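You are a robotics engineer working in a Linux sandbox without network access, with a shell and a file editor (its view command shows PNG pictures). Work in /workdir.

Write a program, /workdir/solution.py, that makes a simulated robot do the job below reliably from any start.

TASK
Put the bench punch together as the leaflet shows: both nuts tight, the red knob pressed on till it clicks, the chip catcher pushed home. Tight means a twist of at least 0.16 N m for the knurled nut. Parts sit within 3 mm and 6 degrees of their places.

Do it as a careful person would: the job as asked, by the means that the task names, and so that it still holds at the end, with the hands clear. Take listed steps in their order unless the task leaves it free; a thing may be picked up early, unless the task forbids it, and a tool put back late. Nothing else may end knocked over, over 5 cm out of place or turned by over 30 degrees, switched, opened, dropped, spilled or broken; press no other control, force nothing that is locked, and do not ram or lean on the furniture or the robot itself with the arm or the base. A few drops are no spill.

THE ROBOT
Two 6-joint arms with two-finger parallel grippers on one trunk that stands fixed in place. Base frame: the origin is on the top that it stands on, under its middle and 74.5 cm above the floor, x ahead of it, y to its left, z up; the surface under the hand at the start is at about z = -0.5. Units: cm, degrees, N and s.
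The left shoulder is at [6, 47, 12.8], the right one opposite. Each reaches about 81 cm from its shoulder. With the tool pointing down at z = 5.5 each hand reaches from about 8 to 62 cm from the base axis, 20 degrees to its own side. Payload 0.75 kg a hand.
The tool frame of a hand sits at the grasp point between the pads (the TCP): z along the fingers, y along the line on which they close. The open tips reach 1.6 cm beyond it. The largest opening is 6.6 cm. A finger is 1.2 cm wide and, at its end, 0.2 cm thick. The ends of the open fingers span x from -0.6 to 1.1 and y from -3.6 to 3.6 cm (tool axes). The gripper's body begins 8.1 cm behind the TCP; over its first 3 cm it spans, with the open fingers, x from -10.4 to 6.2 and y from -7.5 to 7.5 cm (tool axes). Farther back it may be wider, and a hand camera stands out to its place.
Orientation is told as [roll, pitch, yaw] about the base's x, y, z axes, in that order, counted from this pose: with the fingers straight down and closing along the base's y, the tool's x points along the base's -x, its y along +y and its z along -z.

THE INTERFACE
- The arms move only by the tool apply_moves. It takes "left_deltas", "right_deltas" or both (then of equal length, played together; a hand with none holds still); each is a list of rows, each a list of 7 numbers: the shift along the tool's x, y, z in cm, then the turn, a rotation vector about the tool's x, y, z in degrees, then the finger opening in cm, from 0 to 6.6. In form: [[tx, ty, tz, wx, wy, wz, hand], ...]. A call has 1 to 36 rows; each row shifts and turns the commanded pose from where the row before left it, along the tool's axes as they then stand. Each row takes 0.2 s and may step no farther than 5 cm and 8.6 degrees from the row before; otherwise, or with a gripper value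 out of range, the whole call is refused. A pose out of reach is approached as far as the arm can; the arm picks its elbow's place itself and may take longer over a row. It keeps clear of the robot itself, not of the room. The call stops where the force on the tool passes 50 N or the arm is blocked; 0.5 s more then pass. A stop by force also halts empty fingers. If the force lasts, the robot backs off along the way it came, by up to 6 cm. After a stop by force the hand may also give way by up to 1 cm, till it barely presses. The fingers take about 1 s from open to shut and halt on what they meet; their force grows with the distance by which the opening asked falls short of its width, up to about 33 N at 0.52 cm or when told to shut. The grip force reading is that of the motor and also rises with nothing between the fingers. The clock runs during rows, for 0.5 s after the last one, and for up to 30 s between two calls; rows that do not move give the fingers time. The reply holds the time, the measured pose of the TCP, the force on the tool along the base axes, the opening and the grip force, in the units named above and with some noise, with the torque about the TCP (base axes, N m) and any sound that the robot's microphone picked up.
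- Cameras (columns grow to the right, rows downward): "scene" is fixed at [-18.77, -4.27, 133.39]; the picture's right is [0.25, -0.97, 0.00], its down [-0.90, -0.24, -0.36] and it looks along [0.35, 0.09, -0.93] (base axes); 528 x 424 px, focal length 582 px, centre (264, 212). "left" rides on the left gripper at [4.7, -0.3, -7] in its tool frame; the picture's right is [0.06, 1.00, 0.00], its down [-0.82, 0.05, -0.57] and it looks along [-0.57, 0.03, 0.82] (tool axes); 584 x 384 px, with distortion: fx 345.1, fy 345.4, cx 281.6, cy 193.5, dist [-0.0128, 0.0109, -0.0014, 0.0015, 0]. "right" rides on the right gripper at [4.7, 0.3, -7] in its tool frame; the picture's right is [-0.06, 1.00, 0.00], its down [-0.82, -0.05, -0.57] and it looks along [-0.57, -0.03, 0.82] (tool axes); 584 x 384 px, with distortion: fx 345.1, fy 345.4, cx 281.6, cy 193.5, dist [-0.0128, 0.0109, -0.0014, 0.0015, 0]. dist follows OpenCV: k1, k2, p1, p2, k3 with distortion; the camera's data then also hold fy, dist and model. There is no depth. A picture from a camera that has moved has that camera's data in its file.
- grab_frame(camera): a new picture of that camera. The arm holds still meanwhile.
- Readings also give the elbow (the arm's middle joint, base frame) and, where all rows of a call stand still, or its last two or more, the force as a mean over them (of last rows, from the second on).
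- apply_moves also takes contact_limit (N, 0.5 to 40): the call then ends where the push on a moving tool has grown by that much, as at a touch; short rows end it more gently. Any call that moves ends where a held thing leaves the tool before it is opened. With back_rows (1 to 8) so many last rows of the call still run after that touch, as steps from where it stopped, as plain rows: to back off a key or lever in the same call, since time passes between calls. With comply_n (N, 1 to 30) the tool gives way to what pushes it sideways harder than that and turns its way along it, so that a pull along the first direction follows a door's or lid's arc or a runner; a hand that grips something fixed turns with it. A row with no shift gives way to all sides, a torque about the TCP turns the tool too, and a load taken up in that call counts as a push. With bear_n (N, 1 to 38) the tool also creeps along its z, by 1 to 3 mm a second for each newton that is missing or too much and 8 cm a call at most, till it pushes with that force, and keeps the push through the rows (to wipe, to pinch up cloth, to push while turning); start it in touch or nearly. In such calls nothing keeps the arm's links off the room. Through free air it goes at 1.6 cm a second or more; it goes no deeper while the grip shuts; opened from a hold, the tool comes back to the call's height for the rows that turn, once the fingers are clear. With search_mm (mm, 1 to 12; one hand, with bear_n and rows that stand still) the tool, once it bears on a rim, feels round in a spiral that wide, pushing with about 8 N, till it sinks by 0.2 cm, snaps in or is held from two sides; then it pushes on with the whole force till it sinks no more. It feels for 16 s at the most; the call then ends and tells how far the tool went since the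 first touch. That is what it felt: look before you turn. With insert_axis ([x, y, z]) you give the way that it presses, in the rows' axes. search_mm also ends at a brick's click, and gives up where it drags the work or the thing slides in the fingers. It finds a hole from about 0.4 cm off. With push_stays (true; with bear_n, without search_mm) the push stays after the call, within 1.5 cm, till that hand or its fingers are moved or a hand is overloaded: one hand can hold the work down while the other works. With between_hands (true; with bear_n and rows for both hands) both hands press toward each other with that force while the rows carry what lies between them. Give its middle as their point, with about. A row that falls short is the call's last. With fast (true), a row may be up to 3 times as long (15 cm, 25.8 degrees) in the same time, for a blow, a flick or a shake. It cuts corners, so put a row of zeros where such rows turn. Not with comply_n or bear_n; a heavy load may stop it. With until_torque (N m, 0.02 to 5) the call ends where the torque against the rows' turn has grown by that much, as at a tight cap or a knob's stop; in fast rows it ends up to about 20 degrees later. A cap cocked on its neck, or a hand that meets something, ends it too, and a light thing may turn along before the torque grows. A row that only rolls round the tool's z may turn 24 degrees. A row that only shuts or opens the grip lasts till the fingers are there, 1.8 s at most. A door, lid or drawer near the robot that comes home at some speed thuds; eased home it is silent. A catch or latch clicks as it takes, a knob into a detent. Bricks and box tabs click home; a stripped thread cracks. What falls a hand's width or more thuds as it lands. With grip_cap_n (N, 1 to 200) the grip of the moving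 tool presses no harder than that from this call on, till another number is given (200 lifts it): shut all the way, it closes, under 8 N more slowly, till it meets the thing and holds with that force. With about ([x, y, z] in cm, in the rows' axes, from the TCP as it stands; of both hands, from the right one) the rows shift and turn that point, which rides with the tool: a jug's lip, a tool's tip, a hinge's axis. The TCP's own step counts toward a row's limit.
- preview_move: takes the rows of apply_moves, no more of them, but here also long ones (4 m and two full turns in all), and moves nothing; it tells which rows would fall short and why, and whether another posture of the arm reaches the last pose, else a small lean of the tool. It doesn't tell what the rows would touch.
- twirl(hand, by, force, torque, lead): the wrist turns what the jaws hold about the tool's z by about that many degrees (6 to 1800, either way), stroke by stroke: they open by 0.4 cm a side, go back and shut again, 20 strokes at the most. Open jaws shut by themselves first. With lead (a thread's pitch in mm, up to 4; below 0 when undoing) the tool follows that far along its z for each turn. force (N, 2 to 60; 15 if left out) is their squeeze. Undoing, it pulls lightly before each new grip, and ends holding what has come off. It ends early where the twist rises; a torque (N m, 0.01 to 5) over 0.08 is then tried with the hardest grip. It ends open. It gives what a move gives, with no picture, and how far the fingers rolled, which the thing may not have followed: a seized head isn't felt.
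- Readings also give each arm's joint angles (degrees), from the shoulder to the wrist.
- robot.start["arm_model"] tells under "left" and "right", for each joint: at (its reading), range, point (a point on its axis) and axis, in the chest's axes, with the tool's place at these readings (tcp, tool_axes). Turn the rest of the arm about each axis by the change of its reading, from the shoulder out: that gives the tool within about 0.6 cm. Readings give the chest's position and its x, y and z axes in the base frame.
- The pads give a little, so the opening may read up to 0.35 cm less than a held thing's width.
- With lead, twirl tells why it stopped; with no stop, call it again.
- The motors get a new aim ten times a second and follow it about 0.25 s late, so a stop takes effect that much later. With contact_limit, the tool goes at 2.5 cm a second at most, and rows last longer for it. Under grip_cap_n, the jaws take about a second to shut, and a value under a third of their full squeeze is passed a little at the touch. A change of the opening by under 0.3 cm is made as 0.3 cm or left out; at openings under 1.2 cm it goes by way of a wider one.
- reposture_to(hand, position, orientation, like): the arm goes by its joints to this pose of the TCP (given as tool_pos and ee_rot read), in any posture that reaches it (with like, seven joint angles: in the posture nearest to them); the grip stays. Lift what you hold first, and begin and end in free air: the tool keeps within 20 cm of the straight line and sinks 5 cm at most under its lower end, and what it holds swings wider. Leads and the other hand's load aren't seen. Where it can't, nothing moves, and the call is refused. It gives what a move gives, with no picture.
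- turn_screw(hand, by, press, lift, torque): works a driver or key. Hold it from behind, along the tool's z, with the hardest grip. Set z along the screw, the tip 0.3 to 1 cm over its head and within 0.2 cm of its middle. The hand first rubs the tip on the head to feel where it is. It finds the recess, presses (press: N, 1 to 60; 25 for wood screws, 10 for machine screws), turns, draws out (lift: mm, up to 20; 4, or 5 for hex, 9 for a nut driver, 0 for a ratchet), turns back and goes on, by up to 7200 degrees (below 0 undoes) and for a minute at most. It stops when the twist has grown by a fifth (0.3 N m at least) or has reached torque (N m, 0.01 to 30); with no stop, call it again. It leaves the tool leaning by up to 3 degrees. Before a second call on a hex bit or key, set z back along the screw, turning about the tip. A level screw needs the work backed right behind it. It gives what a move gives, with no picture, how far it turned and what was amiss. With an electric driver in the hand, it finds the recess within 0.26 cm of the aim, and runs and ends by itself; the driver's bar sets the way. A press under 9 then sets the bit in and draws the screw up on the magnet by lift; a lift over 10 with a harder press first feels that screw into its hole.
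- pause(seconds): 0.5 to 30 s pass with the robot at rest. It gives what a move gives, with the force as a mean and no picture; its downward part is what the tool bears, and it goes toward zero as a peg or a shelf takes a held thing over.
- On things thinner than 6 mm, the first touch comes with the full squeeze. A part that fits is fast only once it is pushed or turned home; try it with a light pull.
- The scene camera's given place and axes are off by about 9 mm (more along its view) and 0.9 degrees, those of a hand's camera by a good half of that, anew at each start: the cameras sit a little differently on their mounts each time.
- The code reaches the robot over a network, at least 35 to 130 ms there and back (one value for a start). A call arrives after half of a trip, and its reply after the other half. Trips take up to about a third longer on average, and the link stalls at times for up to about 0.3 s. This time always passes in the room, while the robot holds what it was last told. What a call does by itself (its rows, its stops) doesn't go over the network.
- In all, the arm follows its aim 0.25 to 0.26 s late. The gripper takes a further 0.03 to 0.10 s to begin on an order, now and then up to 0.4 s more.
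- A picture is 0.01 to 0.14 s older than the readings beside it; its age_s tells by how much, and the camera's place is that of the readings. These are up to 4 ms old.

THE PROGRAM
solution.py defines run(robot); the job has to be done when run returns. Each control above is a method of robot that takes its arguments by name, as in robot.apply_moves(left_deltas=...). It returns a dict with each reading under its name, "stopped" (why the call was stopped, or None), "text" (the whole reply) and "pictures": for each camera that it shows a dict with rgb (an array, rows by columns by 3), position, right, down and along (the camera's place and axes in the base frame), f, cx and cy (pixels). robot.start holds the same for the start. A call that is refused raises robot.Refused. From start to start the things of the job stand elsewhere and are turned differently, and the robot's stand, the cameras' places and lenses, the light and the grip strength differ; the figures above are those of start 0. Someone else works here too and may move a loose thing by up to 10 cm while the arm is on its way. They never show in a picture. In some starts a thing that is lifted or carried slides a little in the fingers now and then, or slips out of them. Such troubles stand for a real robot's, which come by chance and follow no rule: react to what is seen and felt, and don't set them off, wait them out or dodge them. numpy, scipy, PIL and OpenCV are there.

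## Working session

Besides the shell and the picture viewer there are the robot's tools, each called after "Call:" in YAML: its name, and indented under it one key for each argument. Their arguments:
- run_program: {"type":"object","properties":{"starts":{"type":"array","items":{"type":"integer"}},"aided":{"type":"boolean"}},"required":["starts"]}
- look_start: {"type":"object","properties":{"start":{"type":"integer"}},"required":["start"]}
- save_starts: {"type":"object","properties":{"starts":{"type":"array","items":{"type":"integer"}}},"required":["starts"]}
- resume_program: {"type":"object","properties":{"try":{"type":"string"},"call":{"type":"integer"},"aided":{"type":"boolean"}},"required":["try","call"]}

Start 0 reads:
time: 0.0
left_tool_pos: [34.98, 22.85, 21.95]
left_ee_rot: [0.9, 1.0, -0.1]
left_wrist_force: [0.4, 0.1, -1.3]
left_moment: [0.01, 0.0, -0.01]
left_width: 6.6
left_finger_force: 0.1
left_joint angles: [39.8, 4.4, 0.0, 86.3, 0.0, 90.7, 39.6]
left_elbow: [12.3, 41.7, 42.31]
right_tool_pos: [33.03, -12.03, 21.82]
right_ee_rot: [-1.0, 0.9, 0.5]
right_wrist_force: [-0.3, 0.1, 0.3]
right_moment: [0.04, -0.03, 0.0]
right_width: 6.6
right_finger_force: 0.1
right_joint angles: [52.2, 17.6, 0.0, 68.1, 0.2, 95.6, 51.7]
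right_elbow: [15.01, -35.3, 39.6]
chest position: [-0.02, -0.0, 12.82]
chest axes: [[1.0, -0.0001, 0.0], [0.0001, 1.0, 0.0], [0.0, 0.0, 1.0]]
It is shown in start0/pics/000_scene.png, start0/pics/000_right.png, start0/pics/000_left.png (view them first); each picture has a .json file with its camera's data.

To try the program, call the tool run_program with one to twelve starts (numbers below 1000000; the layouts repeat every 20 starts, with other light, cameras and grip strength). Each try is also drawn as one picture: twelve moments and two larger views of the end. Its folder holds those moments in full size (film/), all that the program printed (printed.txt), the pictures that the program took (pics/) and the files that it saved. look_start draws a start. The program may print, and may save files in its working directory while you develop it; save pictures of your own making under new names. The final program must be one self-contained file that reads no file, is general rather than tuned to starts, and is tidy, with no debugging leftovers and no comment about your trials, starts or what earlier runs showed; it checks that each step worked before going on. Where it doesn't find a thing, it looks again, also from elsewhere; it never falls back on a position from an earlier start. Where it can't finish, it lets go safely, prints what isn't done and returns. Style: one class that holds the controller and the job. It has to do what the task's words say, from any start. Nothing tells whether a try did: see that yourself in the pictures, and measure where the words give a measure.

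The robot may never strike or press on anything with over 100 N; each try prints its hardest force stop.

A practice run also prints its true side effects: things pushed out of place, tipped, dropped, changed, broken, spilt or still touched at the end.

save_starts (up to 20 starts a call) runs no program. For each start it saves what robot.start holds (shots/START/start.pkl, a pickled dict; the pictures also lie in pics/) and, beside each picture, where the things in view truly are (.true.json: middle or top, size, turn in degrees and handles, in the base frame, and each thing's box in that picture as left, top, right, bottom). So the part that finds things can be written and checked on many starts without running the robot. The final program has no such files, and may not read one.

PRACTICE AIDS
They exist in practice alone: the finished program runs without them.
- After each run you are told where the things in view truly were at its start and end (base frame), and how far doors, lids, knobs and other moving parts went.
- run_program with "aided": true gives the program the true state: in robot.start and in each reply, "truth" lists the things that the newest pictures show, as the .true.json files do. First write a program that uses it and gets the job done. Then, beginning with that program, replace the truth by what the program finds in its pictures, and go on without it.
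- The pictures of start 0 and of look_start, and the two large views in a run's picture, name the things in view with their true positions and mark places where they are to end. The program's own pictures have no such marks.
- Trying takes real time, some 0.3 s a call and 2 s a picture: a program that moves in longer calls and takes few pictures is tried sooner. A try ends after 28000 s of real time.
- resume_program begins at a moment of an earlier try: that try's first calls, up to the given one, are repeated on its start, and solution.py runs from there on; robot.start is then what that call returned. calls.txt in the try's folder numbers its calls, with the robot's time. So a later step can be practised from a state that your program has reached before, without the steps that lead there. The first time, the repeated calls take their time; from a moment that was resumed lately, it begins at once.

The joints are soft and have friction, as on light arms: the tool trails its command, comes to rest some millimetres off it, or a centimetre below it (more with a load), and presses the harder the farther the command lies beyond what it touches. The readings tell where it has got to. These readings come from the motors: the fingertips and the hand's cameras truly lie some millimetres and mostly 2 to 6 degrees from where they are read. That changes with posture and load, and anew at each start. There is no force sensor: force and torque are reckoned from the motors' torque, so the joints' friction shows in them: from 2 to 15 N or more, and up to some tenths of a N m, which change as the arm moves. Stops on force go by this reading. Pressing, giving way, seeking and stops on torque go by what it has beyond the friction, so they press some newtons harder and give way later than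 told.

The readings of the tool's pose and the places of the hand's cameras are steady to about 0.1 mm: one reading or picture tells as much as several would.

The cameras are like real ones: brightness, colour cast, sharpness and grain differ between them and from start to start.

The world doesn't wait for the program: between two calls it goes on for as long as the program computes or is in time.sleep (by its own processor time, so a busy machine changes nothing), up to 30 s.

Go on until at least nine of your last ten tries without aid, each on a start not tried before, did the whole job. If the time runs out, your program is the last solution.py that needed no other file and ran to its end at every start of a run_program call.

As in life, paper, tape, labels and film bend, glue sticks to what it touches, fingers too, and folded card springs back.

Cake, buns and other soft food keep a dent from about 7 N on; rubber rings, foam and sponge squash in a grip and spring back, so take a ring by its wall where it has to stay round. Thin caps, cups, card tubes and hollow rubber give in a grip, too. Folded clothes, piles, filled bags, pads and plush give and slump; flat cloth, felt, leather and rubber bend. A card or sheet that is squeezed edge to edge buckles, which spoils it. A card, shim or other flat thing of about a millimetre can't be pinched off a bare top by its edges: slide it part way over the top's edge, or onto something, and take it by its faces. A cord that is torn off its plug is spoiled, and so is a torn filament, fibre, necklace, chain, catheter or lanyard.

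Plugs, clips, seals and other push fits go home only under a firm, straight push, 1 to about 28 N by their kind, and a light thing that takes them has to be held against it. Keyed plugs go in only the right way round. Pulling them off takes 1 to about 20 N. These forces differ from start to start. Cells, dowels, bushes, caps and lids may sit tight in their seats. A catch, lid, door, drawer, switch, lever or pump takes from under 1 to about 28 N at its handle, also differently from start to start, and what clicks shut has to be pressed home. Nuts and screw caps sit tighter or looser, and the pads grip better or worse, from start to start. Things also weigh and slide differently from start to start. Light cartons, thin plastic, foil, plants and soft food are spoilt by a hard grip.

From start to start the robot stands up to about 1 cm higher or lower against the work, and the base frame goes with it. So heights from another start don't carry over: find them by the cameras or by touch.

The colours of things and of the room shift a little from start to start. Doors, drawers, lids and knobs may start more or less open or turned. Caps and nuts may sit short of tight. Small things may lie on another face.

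```bash
cd /workdir && ls -laR . | head -50 && cat start0/pics/*.json; nproc; free -g
```

```text
.:
total 16
drwxr-xr-x  4 agent agent 4096 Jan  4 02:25 .
drwxr-xr-x 22 root  root  4096 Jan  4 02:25 ..
drwxr-xr-x  2 agent agent 4096 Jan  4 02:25 pics
drwxr-xr-x  3 agent agent 4096 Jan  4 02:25 start0

./pics:
total 8
drwxr-xr-x 2 agent agent 4096 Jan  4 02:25 .
drwxr-xr-x 4 agent agent 4096 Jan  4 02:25 ..

./start0:
total 12
drwxr-xr-x 3 agent agent 4096 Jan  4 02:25 .
drwxr-xr-x 4 agent agent 4096 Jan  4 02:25 ..
drwxr-xr-x 2 agent agent 4096 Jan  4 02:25 pics

./start0/pics:
total 900
drwxr-xr-x 2 agent agent   4096 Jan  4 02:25 .
drwxr-xr-x 3 agent agent   4096 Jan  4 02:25 ..
-rw-r--r-- 1 agent agent    274 Jan  1  1970 000_left.json
-rw-r--r-- 1 agent agent 282534 Jan  1  1970 000_left.png
-rw-r--r-- 1 agent agent    276 Jan  1  1970 000_right.json
-rw-r--r-- 1 agent agent 271843 Jan  1  1970 000_right.png
-rw-r--r-- 1 agent agent    197 Jan  1  1970 000_scene.json
-rw-r--r-- 1 agent agent 343041 Jan  1  1970 000_scene.png
{"position": [30.35, 22.47, 29.09], "right": [-0.0569, 0.9982, 0.0175], "down": [0.8275, 0.0372, 0.5602], "along": [0.5585, 0.0464, -0.8282], "f": 345.1, "cx": 281.6, "cy": 193.5, "fy": 345.4, "dist": [-0.0128, 0.0109, -0.0014, 0.0015, 0], "model": "radial", "age_s": 0.046}{"position": [28.48, -11.77, 28.9], "right": [0.0509, 0.9986, -0.0165], "down": [0.8269, -0.0329, 0.5613], "along": [0.5599, -0.0422, -0.8274], "f": 345.1, "cx": 281.6, "cy": 193.5, "fy": 345.4, "dist": [-0.0128, 0.0109, -0.0014, 0.0015, 0], "model": "radial", "age_s": 0.023}{"position": [-18.77, -4.27, 133.39], "right": [0.2528, -0.9675, 0.0], "down": [-0.9025, -0.2358, -0.3604], "along": [0.3487, 0.0911, -0.9328], "f": 582.5, "cx": 264.0, "cy": 212.0, "age_s": 0.065}2
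               total        used        free      shared  buff/cache   available
Mem:               3           0           3           0           0           3
Swap:              0           0           0
```

View /workdir/start0/pics/000_scene.png

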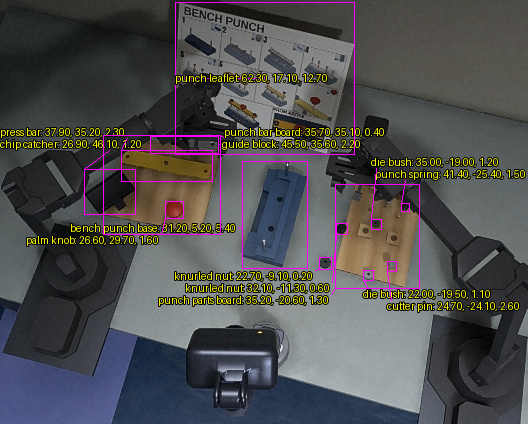

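View /workdir/start0/pics/000_right.png

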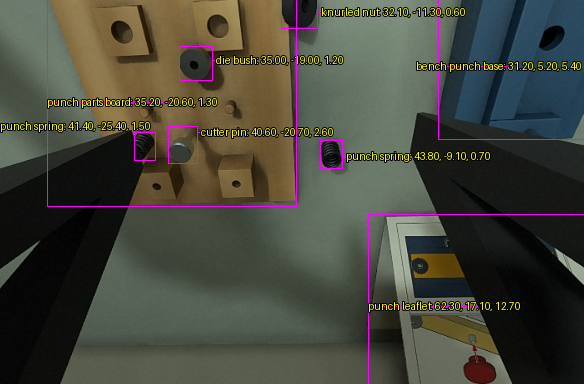

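View /workdir/start0/pics/000_left.png

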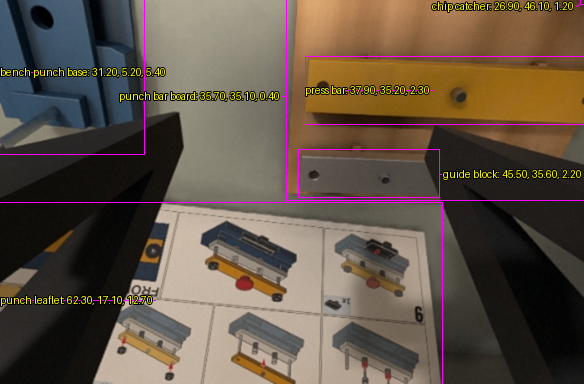

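Call:
save_starts:
  starts: [0,1,2,3,4,5,6,7,8,9,10,11,12,13,14,15,16,17,18,19]

```text
shots/0: start.pkl, pics/000_scene.true.json, pics/000_right.true.json, pics/000_left.true.json
shots/1: start.pkl, pics/000_scene.true.json, pics/000_right.true.json, pics/000_left.true.json
shots/2: start.pkl, pics/000_scene.true.json, pics/000_right.true.json, pics/000_left.true.json
shots/3: start.pkl, pics/000_scene.true.json, pics/000_right.true.json, pics/000_left.true.json
shots/4: start.pkl, pics/000_scene.true.json, pics/000_right.true.json, pics/000_left.true.json
shots/5: start.pkl, pics/000_scene.true.json, pics/000_right.true.json, pics/000_left.true.json
shots/6: start.pkl, pics/000_scene.true.json, pics/000_right.true.json, pics/000_left.true.json
shots/7: start.pkl, pics/000_scene.true.json, pics/000_right.true.json, pics/000_left.true.json
shots/8: start.pkl, pics/000_scene.true.json, pics/000_right.true.json, pics/000_left.true.json
shots/9: start.pkl, pics/000_scene.true.json, pics/000_right.true.json, pics/000_left.true.json
shots/10: start.pkl, pics/000_scene.true.json, pics/000_right.true.json, pics/000_left.true.json
shots/11: start.pkl, pics/000_scene.true.json, pics/000_right.true.json, pics/000_left.true.json
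shots/12: start.pkl, pics/000_scene.true.json, pics/000_right.true.json, pics/000_left.true.json
shots/13: start.pkl, pics/000_scene.true.json, pics/000_right.true.json, pics/000_left.true.json
shots/14: start.pkl, pics/000_scene.true.json, pics/000_right.true.json, pics/000_left.true.json
shots/15: start.pkl, pics/000_scene.true.json, pics/000_right.true.json, pics/000_left.true.json
shots/16: start.pkl, pics/000_scene.true.json, pics/000_right.true.json, pics/000_left.true.json
shots/17: start.pkl, pics/000_scene.true.json, pics/000_right.true.json, pics/000_left.true.json
shots/18: start.pkl, pics/000_scene.true.json, pics/000_right.true.json, pics/000_left.true.json
shots/19: start.pkl, pics/000_scene.true.json, pics/000_right.true.json, pics/000_left.true.json
```

```bash
cd /workdir && ls -R shots | head -30; cat shots/0/pics/000_scene.true.json; python3 -c "import sys,cv2,scipy,numpy; print(sys.version, cv2.__version__, scipy.__version__, numpy.__version__)"; pip list 2>/dev/null
```

```text
shots:
0
1
10
11
12
13
14
15
16
17
18
19
2
3
4
5
6
7
8
9

shots/0:
pics
start.pkl

shots/0/pics:
000_left.json
000_left.png
000_left.true.json
{"time_s": 0.0, "things": [{"name": "bench punch base", "centre": [31.2, 5.2, 5.4], "size": [23.6, 10.0, 11.9], "yaw": 178.0, "tilt": 0, "foot_top_z": [-0.5, 11.4], "box": [242, 161, 307, 268]}, {"name": "chip catcher", "centre": [26.9, 46.1, 1.2], "size": [10.9, 8.9, 1.8], "yaw": -37.0, "tilt": 0, "foot_top_z": [0.3, 2.1], "box": [84, 169, 135, 214]}, {"name": "guide block", "centre": [45.5, 35.6, 2.2], "size": [22.8, 3.6, 1.8], "yaw": -88.0, "tilt": 0, "foot_top_z": [1.3, 3.1], "box": [150, 136, 218, 153]}, {"name": "press bar", "centre": [37.9, 35.2, 2.3], "size": [22.8, 4.0, 2.1], "yaw": -88.0, "tilt": 0, "foot_top_z": [1.3, 3.4],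 "box": [121, 150, 212, 181]}, {"name": "die bush", "centre": [22.0, -19.5, 1.1], "size": [2.2, 2.2, 1.7], "yaw": -13.0, "tilt": 0, "foot_top_z": [0.3, 2.0], "box": [363, 270, 373, 280]}, {"name": "punch spring", "centre": [41.4, -25.4, 1.5], "size": [1.7, 1.7, 2.4], "yaw": -176.0, "tilt": 0, "foot_top_z": [0.3, 2.7], "box": [401, 203, 409, 211]}, {"name": "cutter pin", "centre": [24.7, -24.1, 2.6], "size": [1.7, 1.7, 4.7], "yaw": -132.0, "tilt": 0, "foot_top_z": [0.3, 5.0], "box": [387, 261, 396, 271]}, {"name": "die bush", "centre": [35.0, -19.0, 1.2], "size": [2.2, 2.2, 1.7], "yaw": 79.0, "tilt": 4, "foot_top_z": [0.2, 2.1], "box": [371, 219, 381, 229]}, {"name": "punch spring", "centre": [43.8, -9.1, 0.7], "size": [1.7, 1.7, 2.4], "yaw": 133.0, "tilt": 0, "foot_top_z": [-0.5, 1.9]}, {"name": "cutter pin", "centre": [40.6, -20.7, 2.6], "size": [1.7, 1.7, 4.7], "yaw": 80.0, "tilt": 0, "foot_top_z": [0.3, 5.0]}, {"name": "knurled nut", "centre": [22.7, -9.1, 0.2], "size": [2.7, 2.7, 1.4], "yaw": -113.0, "tilt": 0, "foot_top_z": [-0.5, 0.9], "box": [319, 257, 331, 269]}, {"name": "knurled nut", "centre": [32.1, -11.3, 0.6], "size": [2.7, 2.7, 1.4], "yaw": 56.0, "tilt": 50, "foot_top_z": [-1.2, 2.4], "box": [336, 223, 347, 234]}, {"name": "palm knob", "centre": [26.6, 29.7, 1.6], "size": [4.4, 4.4, 2.7], "yaw": 29.0, "tilt": 0, "foot_top_z": [0.3, 3.0], "box": [165, 201, 183, 218]}, {"name": "punch parts board", "centre": [35.2, -20.6, 1.3], "size": [17.0, 27.0, 3.6], "yaw": -92.0, "tilt": 0, "foot_top_z": [-0.5, 3.1], "box": [335, 184, 419, 288]}, {"name": "punch bar board", "centre": [35.7, 35.1, 0.4], "size": [25.0, 27.0, 1.8], "yaw": -88.0, "tilt": 0, "foot_top_z": [-0.5, 1.3], "box": [103, 135, 220, 234]}, {"name": "punch leaflet", "centre": [62.3, 17.1, 12.7], "size":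 [42.0, 19.3, 26.5], "yaw": -92.0, "tilt": 0, "foot_top_z": [-0.5, 26.0], "box": [175, 2, 354, 154]}]}3.13.15 (main, Aug  5 2026, 12:25:43) [GCC 15.3.0] 4.12.0 1.16.1 2.3.5
```

```bash
cd /workdir && python3 -c "
import pickle,json
s=pickle.load(open('shots/0/start.pkl','rb'))
for k,v in s.items():
    if k=='pictures':
        for c,p in v.items(): print(c,{a:(b.shape if hasattr(b,'shape') else b) for a,b in p.items()})
    else: print(k,':',v)
for i in range(20):
    t=json.load(open(f'shots/{i}/pics/000_scene.true.json'))
    s=pickle.load(open(f'shots/{i}/start.pkl','rb'))
    print('---',i, s['left_tool_pos'], s['right_tool_pos'])
    if i<6:
      for th in t['things']:
        print('  ',th['name'],th['centre'],th['size'],th['yaw'],th['tilt'],th['foot_top_z'], {k:v for k,v in th.items() if k not in ('name','centre','size','yaw','tilt','foot_top_z','box')})
"; mkdir -p tmp; python3 -c "
from PIL import Image
for k in range(4):
    W=Image.new('RGB',(528*3,424*2))
    for j in range(6):
        i=k*6+j
        if i<20: W.paste(Image.open(f'/workdir/shots/{i}/pics/000_scene.png'),(528*(j%3),424*(j//3)))
    W.save(f'/workdir/tmp/m{k}.png')
"
```

```text
stopped : None
text : time: 0.0
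left_tool_pos: [34.98, 22.85, 21.95]
left_ee_rot: [0.9, 1.0, -0.1]
left_wrist_force: [0.4, 0.1, -1.3]
left_moment: [0.01, 0.0, -0.01]
left_width: 6.6
left_finger_force: 0.1
left_joint angles: [39.8, 4.4, 0.0, 86.3, 0.0, 90.7, 39.6]
left_elbow: [12.3, 41.7, 42.31]
right_tool_pos: [33.03, -12.03, 21.82]
right_ee_rot: [-1.0, 0.9, 0.5]
right_wrist_force: [-0.3, 0.1, 0.3]
right_moment: [0.04, -0.03, 0.0]
right_width: 6.6
right_finger_force: 0.1
right_joint angles: [52.2, 17.6, 0.0, 68.1, 0.2, 95.6, 51.7]
right_elbow: [15.01, -35.3, 39.6]
chest position: [-0.02, -0.0, 12.82]
chest axes: [[1.0, -0.0001, 0.0], [0.0001, 1.0, 0.0], [0.0, 0.0, 1.0]]
time : 0.0
left_tool_pos : [34.98, 22.85, 21.95]
left_ee_rot : [0.9, 1.0, -0.1]
left_wrist_force : [0.4, 0.1, -1.3]
left_moment : [0.01, 0.0, -0.01]
left_width : 6.6
left_finger_force : 0.1
left_joint angles : [39.8, 4.4, 0.0, 86.3, 0.0, 90.7, 39.6]
left_elbow : [12.3, 41.7, 42.31]
right_tool_pos : [33.03, -12.03, 21.82]
right_ee_rot : [-1.0, 0.9, 0.5]
right_wrist_force : [-0.3, 0.1, 0.3]
right_moment : [0.04, -0.03, 0.0]
right_width : 6.6
right_finger_force : 0.1
right_joint angles : [52.2, 17.6, 0.0, 68.1, 0.2, 95.6, 51.7]
right_elbow : [15.01, -35.3, 39.6]
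chest position : [-0.02, -0.0, 12.82]
chest axes : [[1.0, -0.0001, 0.0], [0.0001, 1.0, 0.0], [0.0, 0.0, 1.0]]
scene {'position': (3,), 'right': (3,), 'down': (3,), 'along': (3,), 'f': 582.5, 'cx': 264.0, 'cy': 212.0, 'age_s': 0.065, 'rgb': (424, 528, 3)}
right {'position': (3,), 'right': (3,), 'down': (3,), 'along': (3,), 'f': 345.1, 'cx': 281.6, 'cy': 193.5, 'fy': 345.4, 'dist': (5,), 'model': 'radial', 'age_s': 0.023, 'rgb': (384, 584, 3)}
left {'position': (3,), 'right': (3,), 'down': (3,), 'along': (3,), 'f': 345.1, 'cx': 281.6, 'cy': 193.5, 'fy': 345.4, 'dist': (5,), 'model': 'radial', 'age_s': 0.046, 'rgb': (384, 584, 3)}
arm_model : {'left': {'at': [39.8, 4.35, 0.0, 86.32, 0.01, 90.71, 39.62], 'range': [[-175.0, 175.0], [-104.0, 70.0], [0.0, 0.0], [2.0, 178.0], [-175.0, 175.0], [-105.0, 126.0], [-175.0, 175.0]], 'point': [[6.0, 47.0, -4.8], [6.0, 47.0, 0.0], [6.0, 47.0, 0.0], [12.31, 41.74, 29.47], [27.68, 28.94, 29.23], [35.36, 22.54, 29.11], [35.16, 22.7, 18.64]], 'axis': [[0.0, 0.0, -1.0], [0.64, 0.7683, 0.0], [0.0, 0.0, 0.0], [0.64, 0.7683, 0.0], [-0.7683, 0.64, 0.0118], [0.64, 0.7683, -0.0002], [0.0187, -0.0153, 0.9997]], 'slides': [False, False, False, False, False, False, False], 'tcp': [34.99, 22.85, 9.14], 'tool_axes': [[-0.9998, 0.0021, 0.0179], [0.0023, 0.9999, 0.0153], [-0.0179, 0.0153, -0.9997]]}, 'right': {'at': [52.25, 17.65, 0.0, 68.1, 0.18, 95.63, 51.68], 'range': [[-175.0, 175.0], [-104.0, 70.0], [0.0, 0.0], [2.0, 178.0], [-175.0, 175.0], [-105.0, 126.0], [-175.0, 175.0]], 'point': [[6.0, -47.0, -4.8], [6.0, -47.0, 0.0], [6.0, -47.0, 0.0], [15.04, -35.32, 26.79], [27.25, -19.55, 28.27], [33.36, -11.67, 29.01], [33.18, -11.84, 18.54]], 'axis': [[0.0, 0.0, 1.0], [-0.7907, 0.6122, 0.0], [0.0, 0.0, 0.0], [-0.7907, 0.6122, 0.0], [0.6105, 0.7885, 0.0742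], [-0.7908, 0.612, 0.0032], [-0.0171, -0.017, -0.9997]], 'slides': [False, False, False, False, False, False, False], 'tcp': [33.02, -12.01, 9.04], 'tool_axes': [[-0.9998, -0.0092, 0.0165], [-0.0095, 0.9998, -0.0168], [-0.0163, -0.0169, -0.9997]]}}
--- 0 [34.98, 22.85, 21.95] [33.03, -12.03, 21.82]
   bench punch base [31.2, 5.2, 5.4] [23.6, 10.0, 11.9] 178.0 0 [-0.5, 11.4] {}
   chip catcher [26.9, 46.1, 1.2] [10.9, 8.9, 1.8] -37.0 0 [0.3, 2.1] {}
   guide block [45.5, 35.6, 2.2] [22.8, 3.6, 1.8] -88.0 0 [1.3, 3.1] {}
   press bar [37.9, 35.2, 2.3] [22.8, 4.0, 2.1] -88.0 0 [1.3, 3.4] {}
   die bush [22.0, -19.5, 1.1] [2.2, 2.2, 1.7] -13.0 0 [0.3, 2.0] {}
   punch spring [41.4, -25.4, 1.5] [1.7, 1.7, 2.4] -176.0 0 [0.3, 2.7] {}
   cutter pin [24.7, -24.1, 2.6] [1.7, 1.7, 4.7] -132.0 0 [0.3, 5.0] {}
   die bush [35.0, -19.0, 1.2] [2.2, 2.2, 1.7] 79.0 4 [0.2, 2.1] {}
   punch spring [43.8, -9.1, 0.7] [1.7, 1.7, 2.4] 133.0 0 [-0.5, 1.9] {}
   cutter pin [40.6, -20.7, 2.6] [1.7, 1.7, 4.7] 80.0 0 [0.3, 5.0] {}
   knurled nut [22.7, -9.1, 0.2] [2.7, 2.7, 1.4] -113.0 0 [-0.5, 0.9] {}
   knurled nut [32.1, -11.3, 0.6] [2.7, 2.7, 1.4] 56.0 50 [-1.2, 2.4] {}
   palm knob [26.6, 29.7, 1.6] [4.4, 4.4, 2.7] 29.0 0 [0.3, 3.0] {}
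   punch parts board [35.2, -20.6, 1.3] [17.0, 27.0, 3.6] -92.0 0 [-0.5, 3.1] {}
   punch bar board [35.7, 35.1, 0.4] [25.0, 27.0, 1.8] -88.0 0 [-0.5, 1.3] {}
   punch leaflet [62.3, 17.1, 12.7] [42.0, 19.3, 26.5] -92.0 0 [-0.5, 26.0] {}
--- 1 [32.3, 14.39, 25.69] [26.33, -11.44, 21.58]
   bench punch base [26.3, 1.4, 5.0] [23.6, 10.0, 11.9] -33.0 0 [-1.0, 11.0] {}
   chip catcher [22.2, 42.1, 0.7] [10.9, 8.9, 1.8] -142.0 0 [-0.2, 1.6] {}
   guide block [46.1, 35.6, 1.2] [22.8, 3.6, 1.8] -82.0 27 [-1.0, 3.4] {}
   press bar [36.8, 33.5, 1.9] [22.8, 4.0, 2.1] -93.0 0 [0.8, 2.9] {}
   die bush [25.9, -12.8, 0.0] [2.2, 2.2, 1.7] -5.0 90 [-1.4, 1.5] {}
   punch spring [30.5, -17.1, 1.0] [1.7, 1.7, 2.4] 34.0 0 [-0.2, 2.2] {}
   cutter pin [39.1, -15.9, 2.2] [1.7, 1.7, 4.7] 150.0 0 [-0.2, 4.5] {}
   die bush [39.0, -24.7, 0.7] [2.2, 2.2, 1.7] -88.0 0 [-0.2, 1.5] {}
   punch spring [14.5, -14.5, -0.2] [1.7, 1.7, 2.4] -95.0 90 [-1.4, 1.0] {}
   cutter pin [28.9, -30.1, 2.2] [1.7, 1.7, 4.7] -131.0 0 [-0.2, 4.5] {}
   knurled nut [17.6, -20.0, 0.5] [2.7, 2.7, 1.4] 89.0 0 [-0.2, 1.2] {}
   knurled nut [21.1, -29.9, 0.5] [2.7, 2.7, 1.4] -54.0 0 [-0.2, 1.2] {}
   palm knob [27.6, 24.2, 1.2] [4.4, 4.4, 2.7] -58.0 0 [-0.2, 2.5] {}
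   punch parts board [29.3, -22.9, 0.8] [17.0, 27.0, 3.6] -95.0 0 [-1.0, 2.6] {}
   punch bar board [32.4, 29.5, -0.1] [25.0, 27.0, 1.8] -95.0 0 [-1.0, 0.8] {}
   punch leaflet [57.5, -0.3, 12.3] [42.0, 19.3, 26.5] -92.0 0 [-1.0, 25.6] {}
--- 2 [35.74, 21.71, 22.35] [32.98, -12.18, 22.22]
   bench punch base [28.4, 2.4, 5.8] [23.6, 10.0, 11.9] -77.0 0 [-0.2, 11.8] {}
   chip catcher [25.2, 33.8, 1.5] [10.9, 8.9, 1.8] 97.0 0 [0.6, 2.4] {}
   guide block [43.2, 41.3, 2.3] [22.8, 3.6, 1.8] -89.0 8 [-0.2, 4.8] {}
   press bar [32.6, 34.7, 2.3] [22.8, 4.0, 2.1] -83.0 21 [0.6, 4.0] {}
   die bush [41.1, -15.3, 1.5] [2.2, 2.2, 1.7] 71.0 0 [0.6, 2.3] {}
   punch spring [21.2, -14.4, 1.8] [1.7, 1.7, 2.4] -4.0 0 [0.6, 3.0] {}
   cutter pin [20.6, -17.6, 3.0] [1.7, 1.7, 4.7] 96.0 0 [0.6, 5.3] {}
   die bush [36.7, -10.5, 0.7] [2.2, 2.2, 1.7] 65.0 180 [-0.2, 1.5] {}
   punch spring [24.5, -25.6, 1.8] [1.7, 1.7, 2.4] -54.0 0 [0.6, 3.0] {}
   cutter pin [38.0, -22.8, 3.0] [1.7, 1.7, 4.7] 158.0 0 [0.6, 5.3] {}
   knurled nut [26.9, -12.9, 1.1] [2.7, 2.7, 1.4] 77.0 58 [-0.4, 2.7] {}
   knurled nut [17.8, -28.9, 0.9] [2.7, 2.7, 1.4] -32.0 42 [-0.8, 2.6] {}
   palm knob [25.8, 24.4, 2.0] [4.4, 4.4, 2.7] 176.0 0 [0.6, 3.3] {}
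   punch bar board [34.1, 31.5, 0.7] [25.0, 27.0, 1.8] -83.0 0 [-0.2, 1.6] {}
   punch parts board [32.5, -22.5, 1.6] [17.0, 27.0, 3.6] -94.0 0 [-0.2, 3.4] {}
   punch leaflet [60.3, 1.2, 13.1] [42.0, 19.3, 26.5] -91.0 0 [-0.2, 26.4] {}
--- 3 [34.08, 9.13, 25.3] [30.43, -17.91, 24.15]
   bench punch base [30.8, -0.8, 5.1] [23.6, 10.0, 11.9] -15.0 0 [-0.9, 11.1] {}
   chip catcher [26.0, 31.4, 0.8] [10.9, 8.9, 1.8] 39.0 0 [-0.1, 1.7] {}
   guide block [48.6, 29.2, 0.7] [22.8, 3.6, 1.8] -124.0 5 [-0.9, 2.3] {}
   press bar [36.1, 24.5, 2.0] [22.8, 4.0, 2.1] -92.0 0 [0.9, 3.0] {}
   die bush [24.0, -35.7, 0.8] [2.2, 2.2, 1.7] 128.0 0 [-0.1, 1.6] {}
   punch spring [37.5, -20.4, 1.1] [1.7, 1.7, 2.4] -145.0 0 [-0.1, 2.3] {}
   die bush [32.7, -23.1, 0.8] [2.2, 2.2, 1.7] -25.0 0 [-0.1, 1.6] {}
   punch spring [36.3, -29.0, 1.1] [1.7, 1.7, 2.4] 148.0 0 [-0.1, 2.3] {}
   cutter pin [23.5, -20.7, 2.3] [1.7, 1.7, 4.7] 88.0 0 [-0.1, 4.6] {}
   knurled nut [20.0, -26.2, 0.6] [2.7, 2.7, 1.4] 142.0 0 [-0.1, 1.3] {}
   knurled nut [18.0, -34.8, 0.3] [2.7, 2.7, 1.4] 52.0 44 [-1.6, 2.1] {}
   palm knob [22.6, 14.3, 1.3] [4.4, 4.4, 2.7] -18.0 0 [-0.1, 2.6] {}
   punch parts board [32.3, -28.4, 0.9] [17.0, 27.0, 3.6] -91.0 0 [-0.9, 2.7] {}
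   punch bar board [33.9, 24.6, 0.0] [25.0, 27.0, 1.8] -92.0 0 [-0.9, 0.9] {}
   punch leaflet [57.9, -4.5, 12.4] [42.0, 19.3, 26.5] -91.0 0 [-0.9, 25.6] {}
--- 4 [33.77, 10.14, 21.97] [33.47, -25.12, 25.05]
   bench punch base [26.2, -4.3, 5.6] [23.6, 10.0, 11.9] 159.0 0 [-0.4, 11.6] {}
   chip catcher [19.9, 27.2, 1.3] [10.9, 8.9, 1.8] -78.0 0 [0.4, 2.2] {}
   guide block [46.1, 26.7, 1.9] [22.8, 3.6, 1.8] -122.0 30 [-0.4, 4.2] {}
   press bar [33.8, 18.7, 2.5] [22.8, 4.0, 2.1] -92.0 0 [1.4, 3.5] {}
   die bush [18.0, -24.4, 1.3] [2.2, 2.2, 1.7] 108.0 0 [0.4, 2.1] {}
   punch spring [23.1, -34.9, 1.6] [1.7, 1.7, 2.4] -49.0 0 [0.4, 2.8] {}
   cutter pin [35.6, -24.5, 2.8] [1.7, 1.7, 4.7] 120.0 0 [0.4, 5.1] {}
   die bush [31.0, -40.3, 1.3] [2.2, 2.2, 1.7] 169.0 0 [0.4, 2.1] {}
   punch spring [36.2, -32.7, 1.6] [1.7, 1.7, 2.4] 0.0 0 [0.4, 2.8] {}
   cutter pin [27.8, -33.3, 2.8] [1.7, 1.7, 4.7] -122.0 0 [0.4, 5.1] {}
   knurled nut [21.7, -39.6, 1.1] [2.7, 2.7, 1.4] -86.0 0 [0.4, 1.8] {}
   knurled nut [28.3, -23.4, 0.8] [2.7, 2.7, 1.4] 158.0 49 [-1.0, 2.6] {}
   palm knob [23.1, 13.6, 1.8] [4.4, 4.4, 2.7] -137.0 0 [0.4, 3.1] {}
   punch bar board [31.6, 18.8, 0.5] [25.0, 27.0, 1.8] -92.0 0 [-0.4, 1.4] {}
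   punch parts board [29.8, -32.6, 1.4] [17.0, 27.0, 3.6] -92.0 0 [-0.4, 3.2] {}
   punch leaflet [55.8, -9.2, 12.9] [42.0, 19.3, 26.5] -92.0 0 [-0.4, 26.2] {}
--- 5 [34.76, 5.36, 22.05] [38.55, -29.12, 24.42]
   bench punch base [23.1, -2.7, 5.7] [23.6, 10.0, 11.9] -176.0 0 [-0.2, 11.7] {}
   chip catcher [20.6, 33.3, 1.5] [10.9, 8.9, 1.8] 6.0 0 [0.6, 2.4] {}
   guide block [40.3, 21.2, 2.5] [22.8, 3.6, 1.8] -99.0 0 [1.6, 3.4] {}
   press bar [32.8, 22.4, 2.6] [22.8, 4.0, 2.1] -99.0 0 [1.6, 3.7] {}
   die bush [10.4, -20.1, 0.6] [2.2, 2.2, 1.7] -69.0 180 [-0.2, 1.5] {}
   punch spring [25.9, -35.6, 1.8] [1.7, 1.7, 2.4] -62.0 0 [0.6, 3.0] {}
   cutter pin [23.3, -22.4, 2.9] [1.7, 1.7, 4.7] 121.0 0 [0.6, 5.3] {}
   die bush [29.8, -22.4, 1.4] [2.2, 2.2, 1.7] 117.0 0 [0.6, 2.3] {}
   punch spring [17.8, -26.4, 1.8] [1.7, 1.7, 2.4] -116.0 0 [0.6, 3.0] {}
   cutter pin [36.5, -32.7, 2.9] [1.7, 1.7, 4.7] -95.0 0 [0.6, 5.3] {}
   knurled nut [18.9, -31.1, 1.3] [2.7, 2.7, 1.4] -35.0 0 [0.6, 2.0] {}
   knurled nut [35.6, -19.2, 1.0] [2.7, 2.7, 1.4] 174.0 90 [-0.8, 2.8] {}
   palm knob [18.8, 14.9, 1.9] [4.4, 4.4, 2.7] -29.0 0 [0.6, 3.3] {}
   punch parts board [27.3, -28.4, 1.6] [17.0, 27.0, 3.6] -95.0 0 [-0.2, 3.4] {}
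   punch leaflet [54.7, -7.2, 13.0] [42.0, 19.3, 26.5] -94.0 0 [-0.2, 26.3] {}
   punch bar board [30.7, 22.7, 0.7] [25.0, 27.0, 1.8] -99.0 0 [-0.2, 1.6] {}
--- 6 [33.46, 11.23, 24.9] [31.42, -15.94, 22.19]
--- 7 [36.99, 19.27, 21.86] [32.76, -12.84, 21.78]
--- 8 [34.51, 7.01, 21.64] [38.77, -28.18, 24.28]
--- 9 [32.82, 12.94, 23.59] [31.27, -16.17, 21.56]
--- 10 [33.62, 10.54, 22.09] [36.64, -19.82, 22.17]
--- 11 [31.4, 16.34, 25.64] [32.61, -13.19, 21.46]
--- 12 [32.51, 13.61, 21.86] [32.91, -12.4, 26.03]
--- 13 [33.58, 10.93, 26.09] [29.31, -19.73, 26.14]
--- 14 [32.96, 12.74, 24.71] [31.34, -16.01, 21.62]
--- 15 [36.64, 19.98, 21.85] [32.48, -13.85, 25.96]
--- 16 [34.56, 6.57, 21.37] [30.03, -18.58, 28.79]
--- 17 [33.81, 9.94, 21.63] [34.9, -22.83, 21.77]
--- 18 [33.69, 10.22, 21.51] [35.06, -22.66, 21.62]
--- 19 [31.75, 15.48, 21.83] [33.62, -9.94, 21.67]
```

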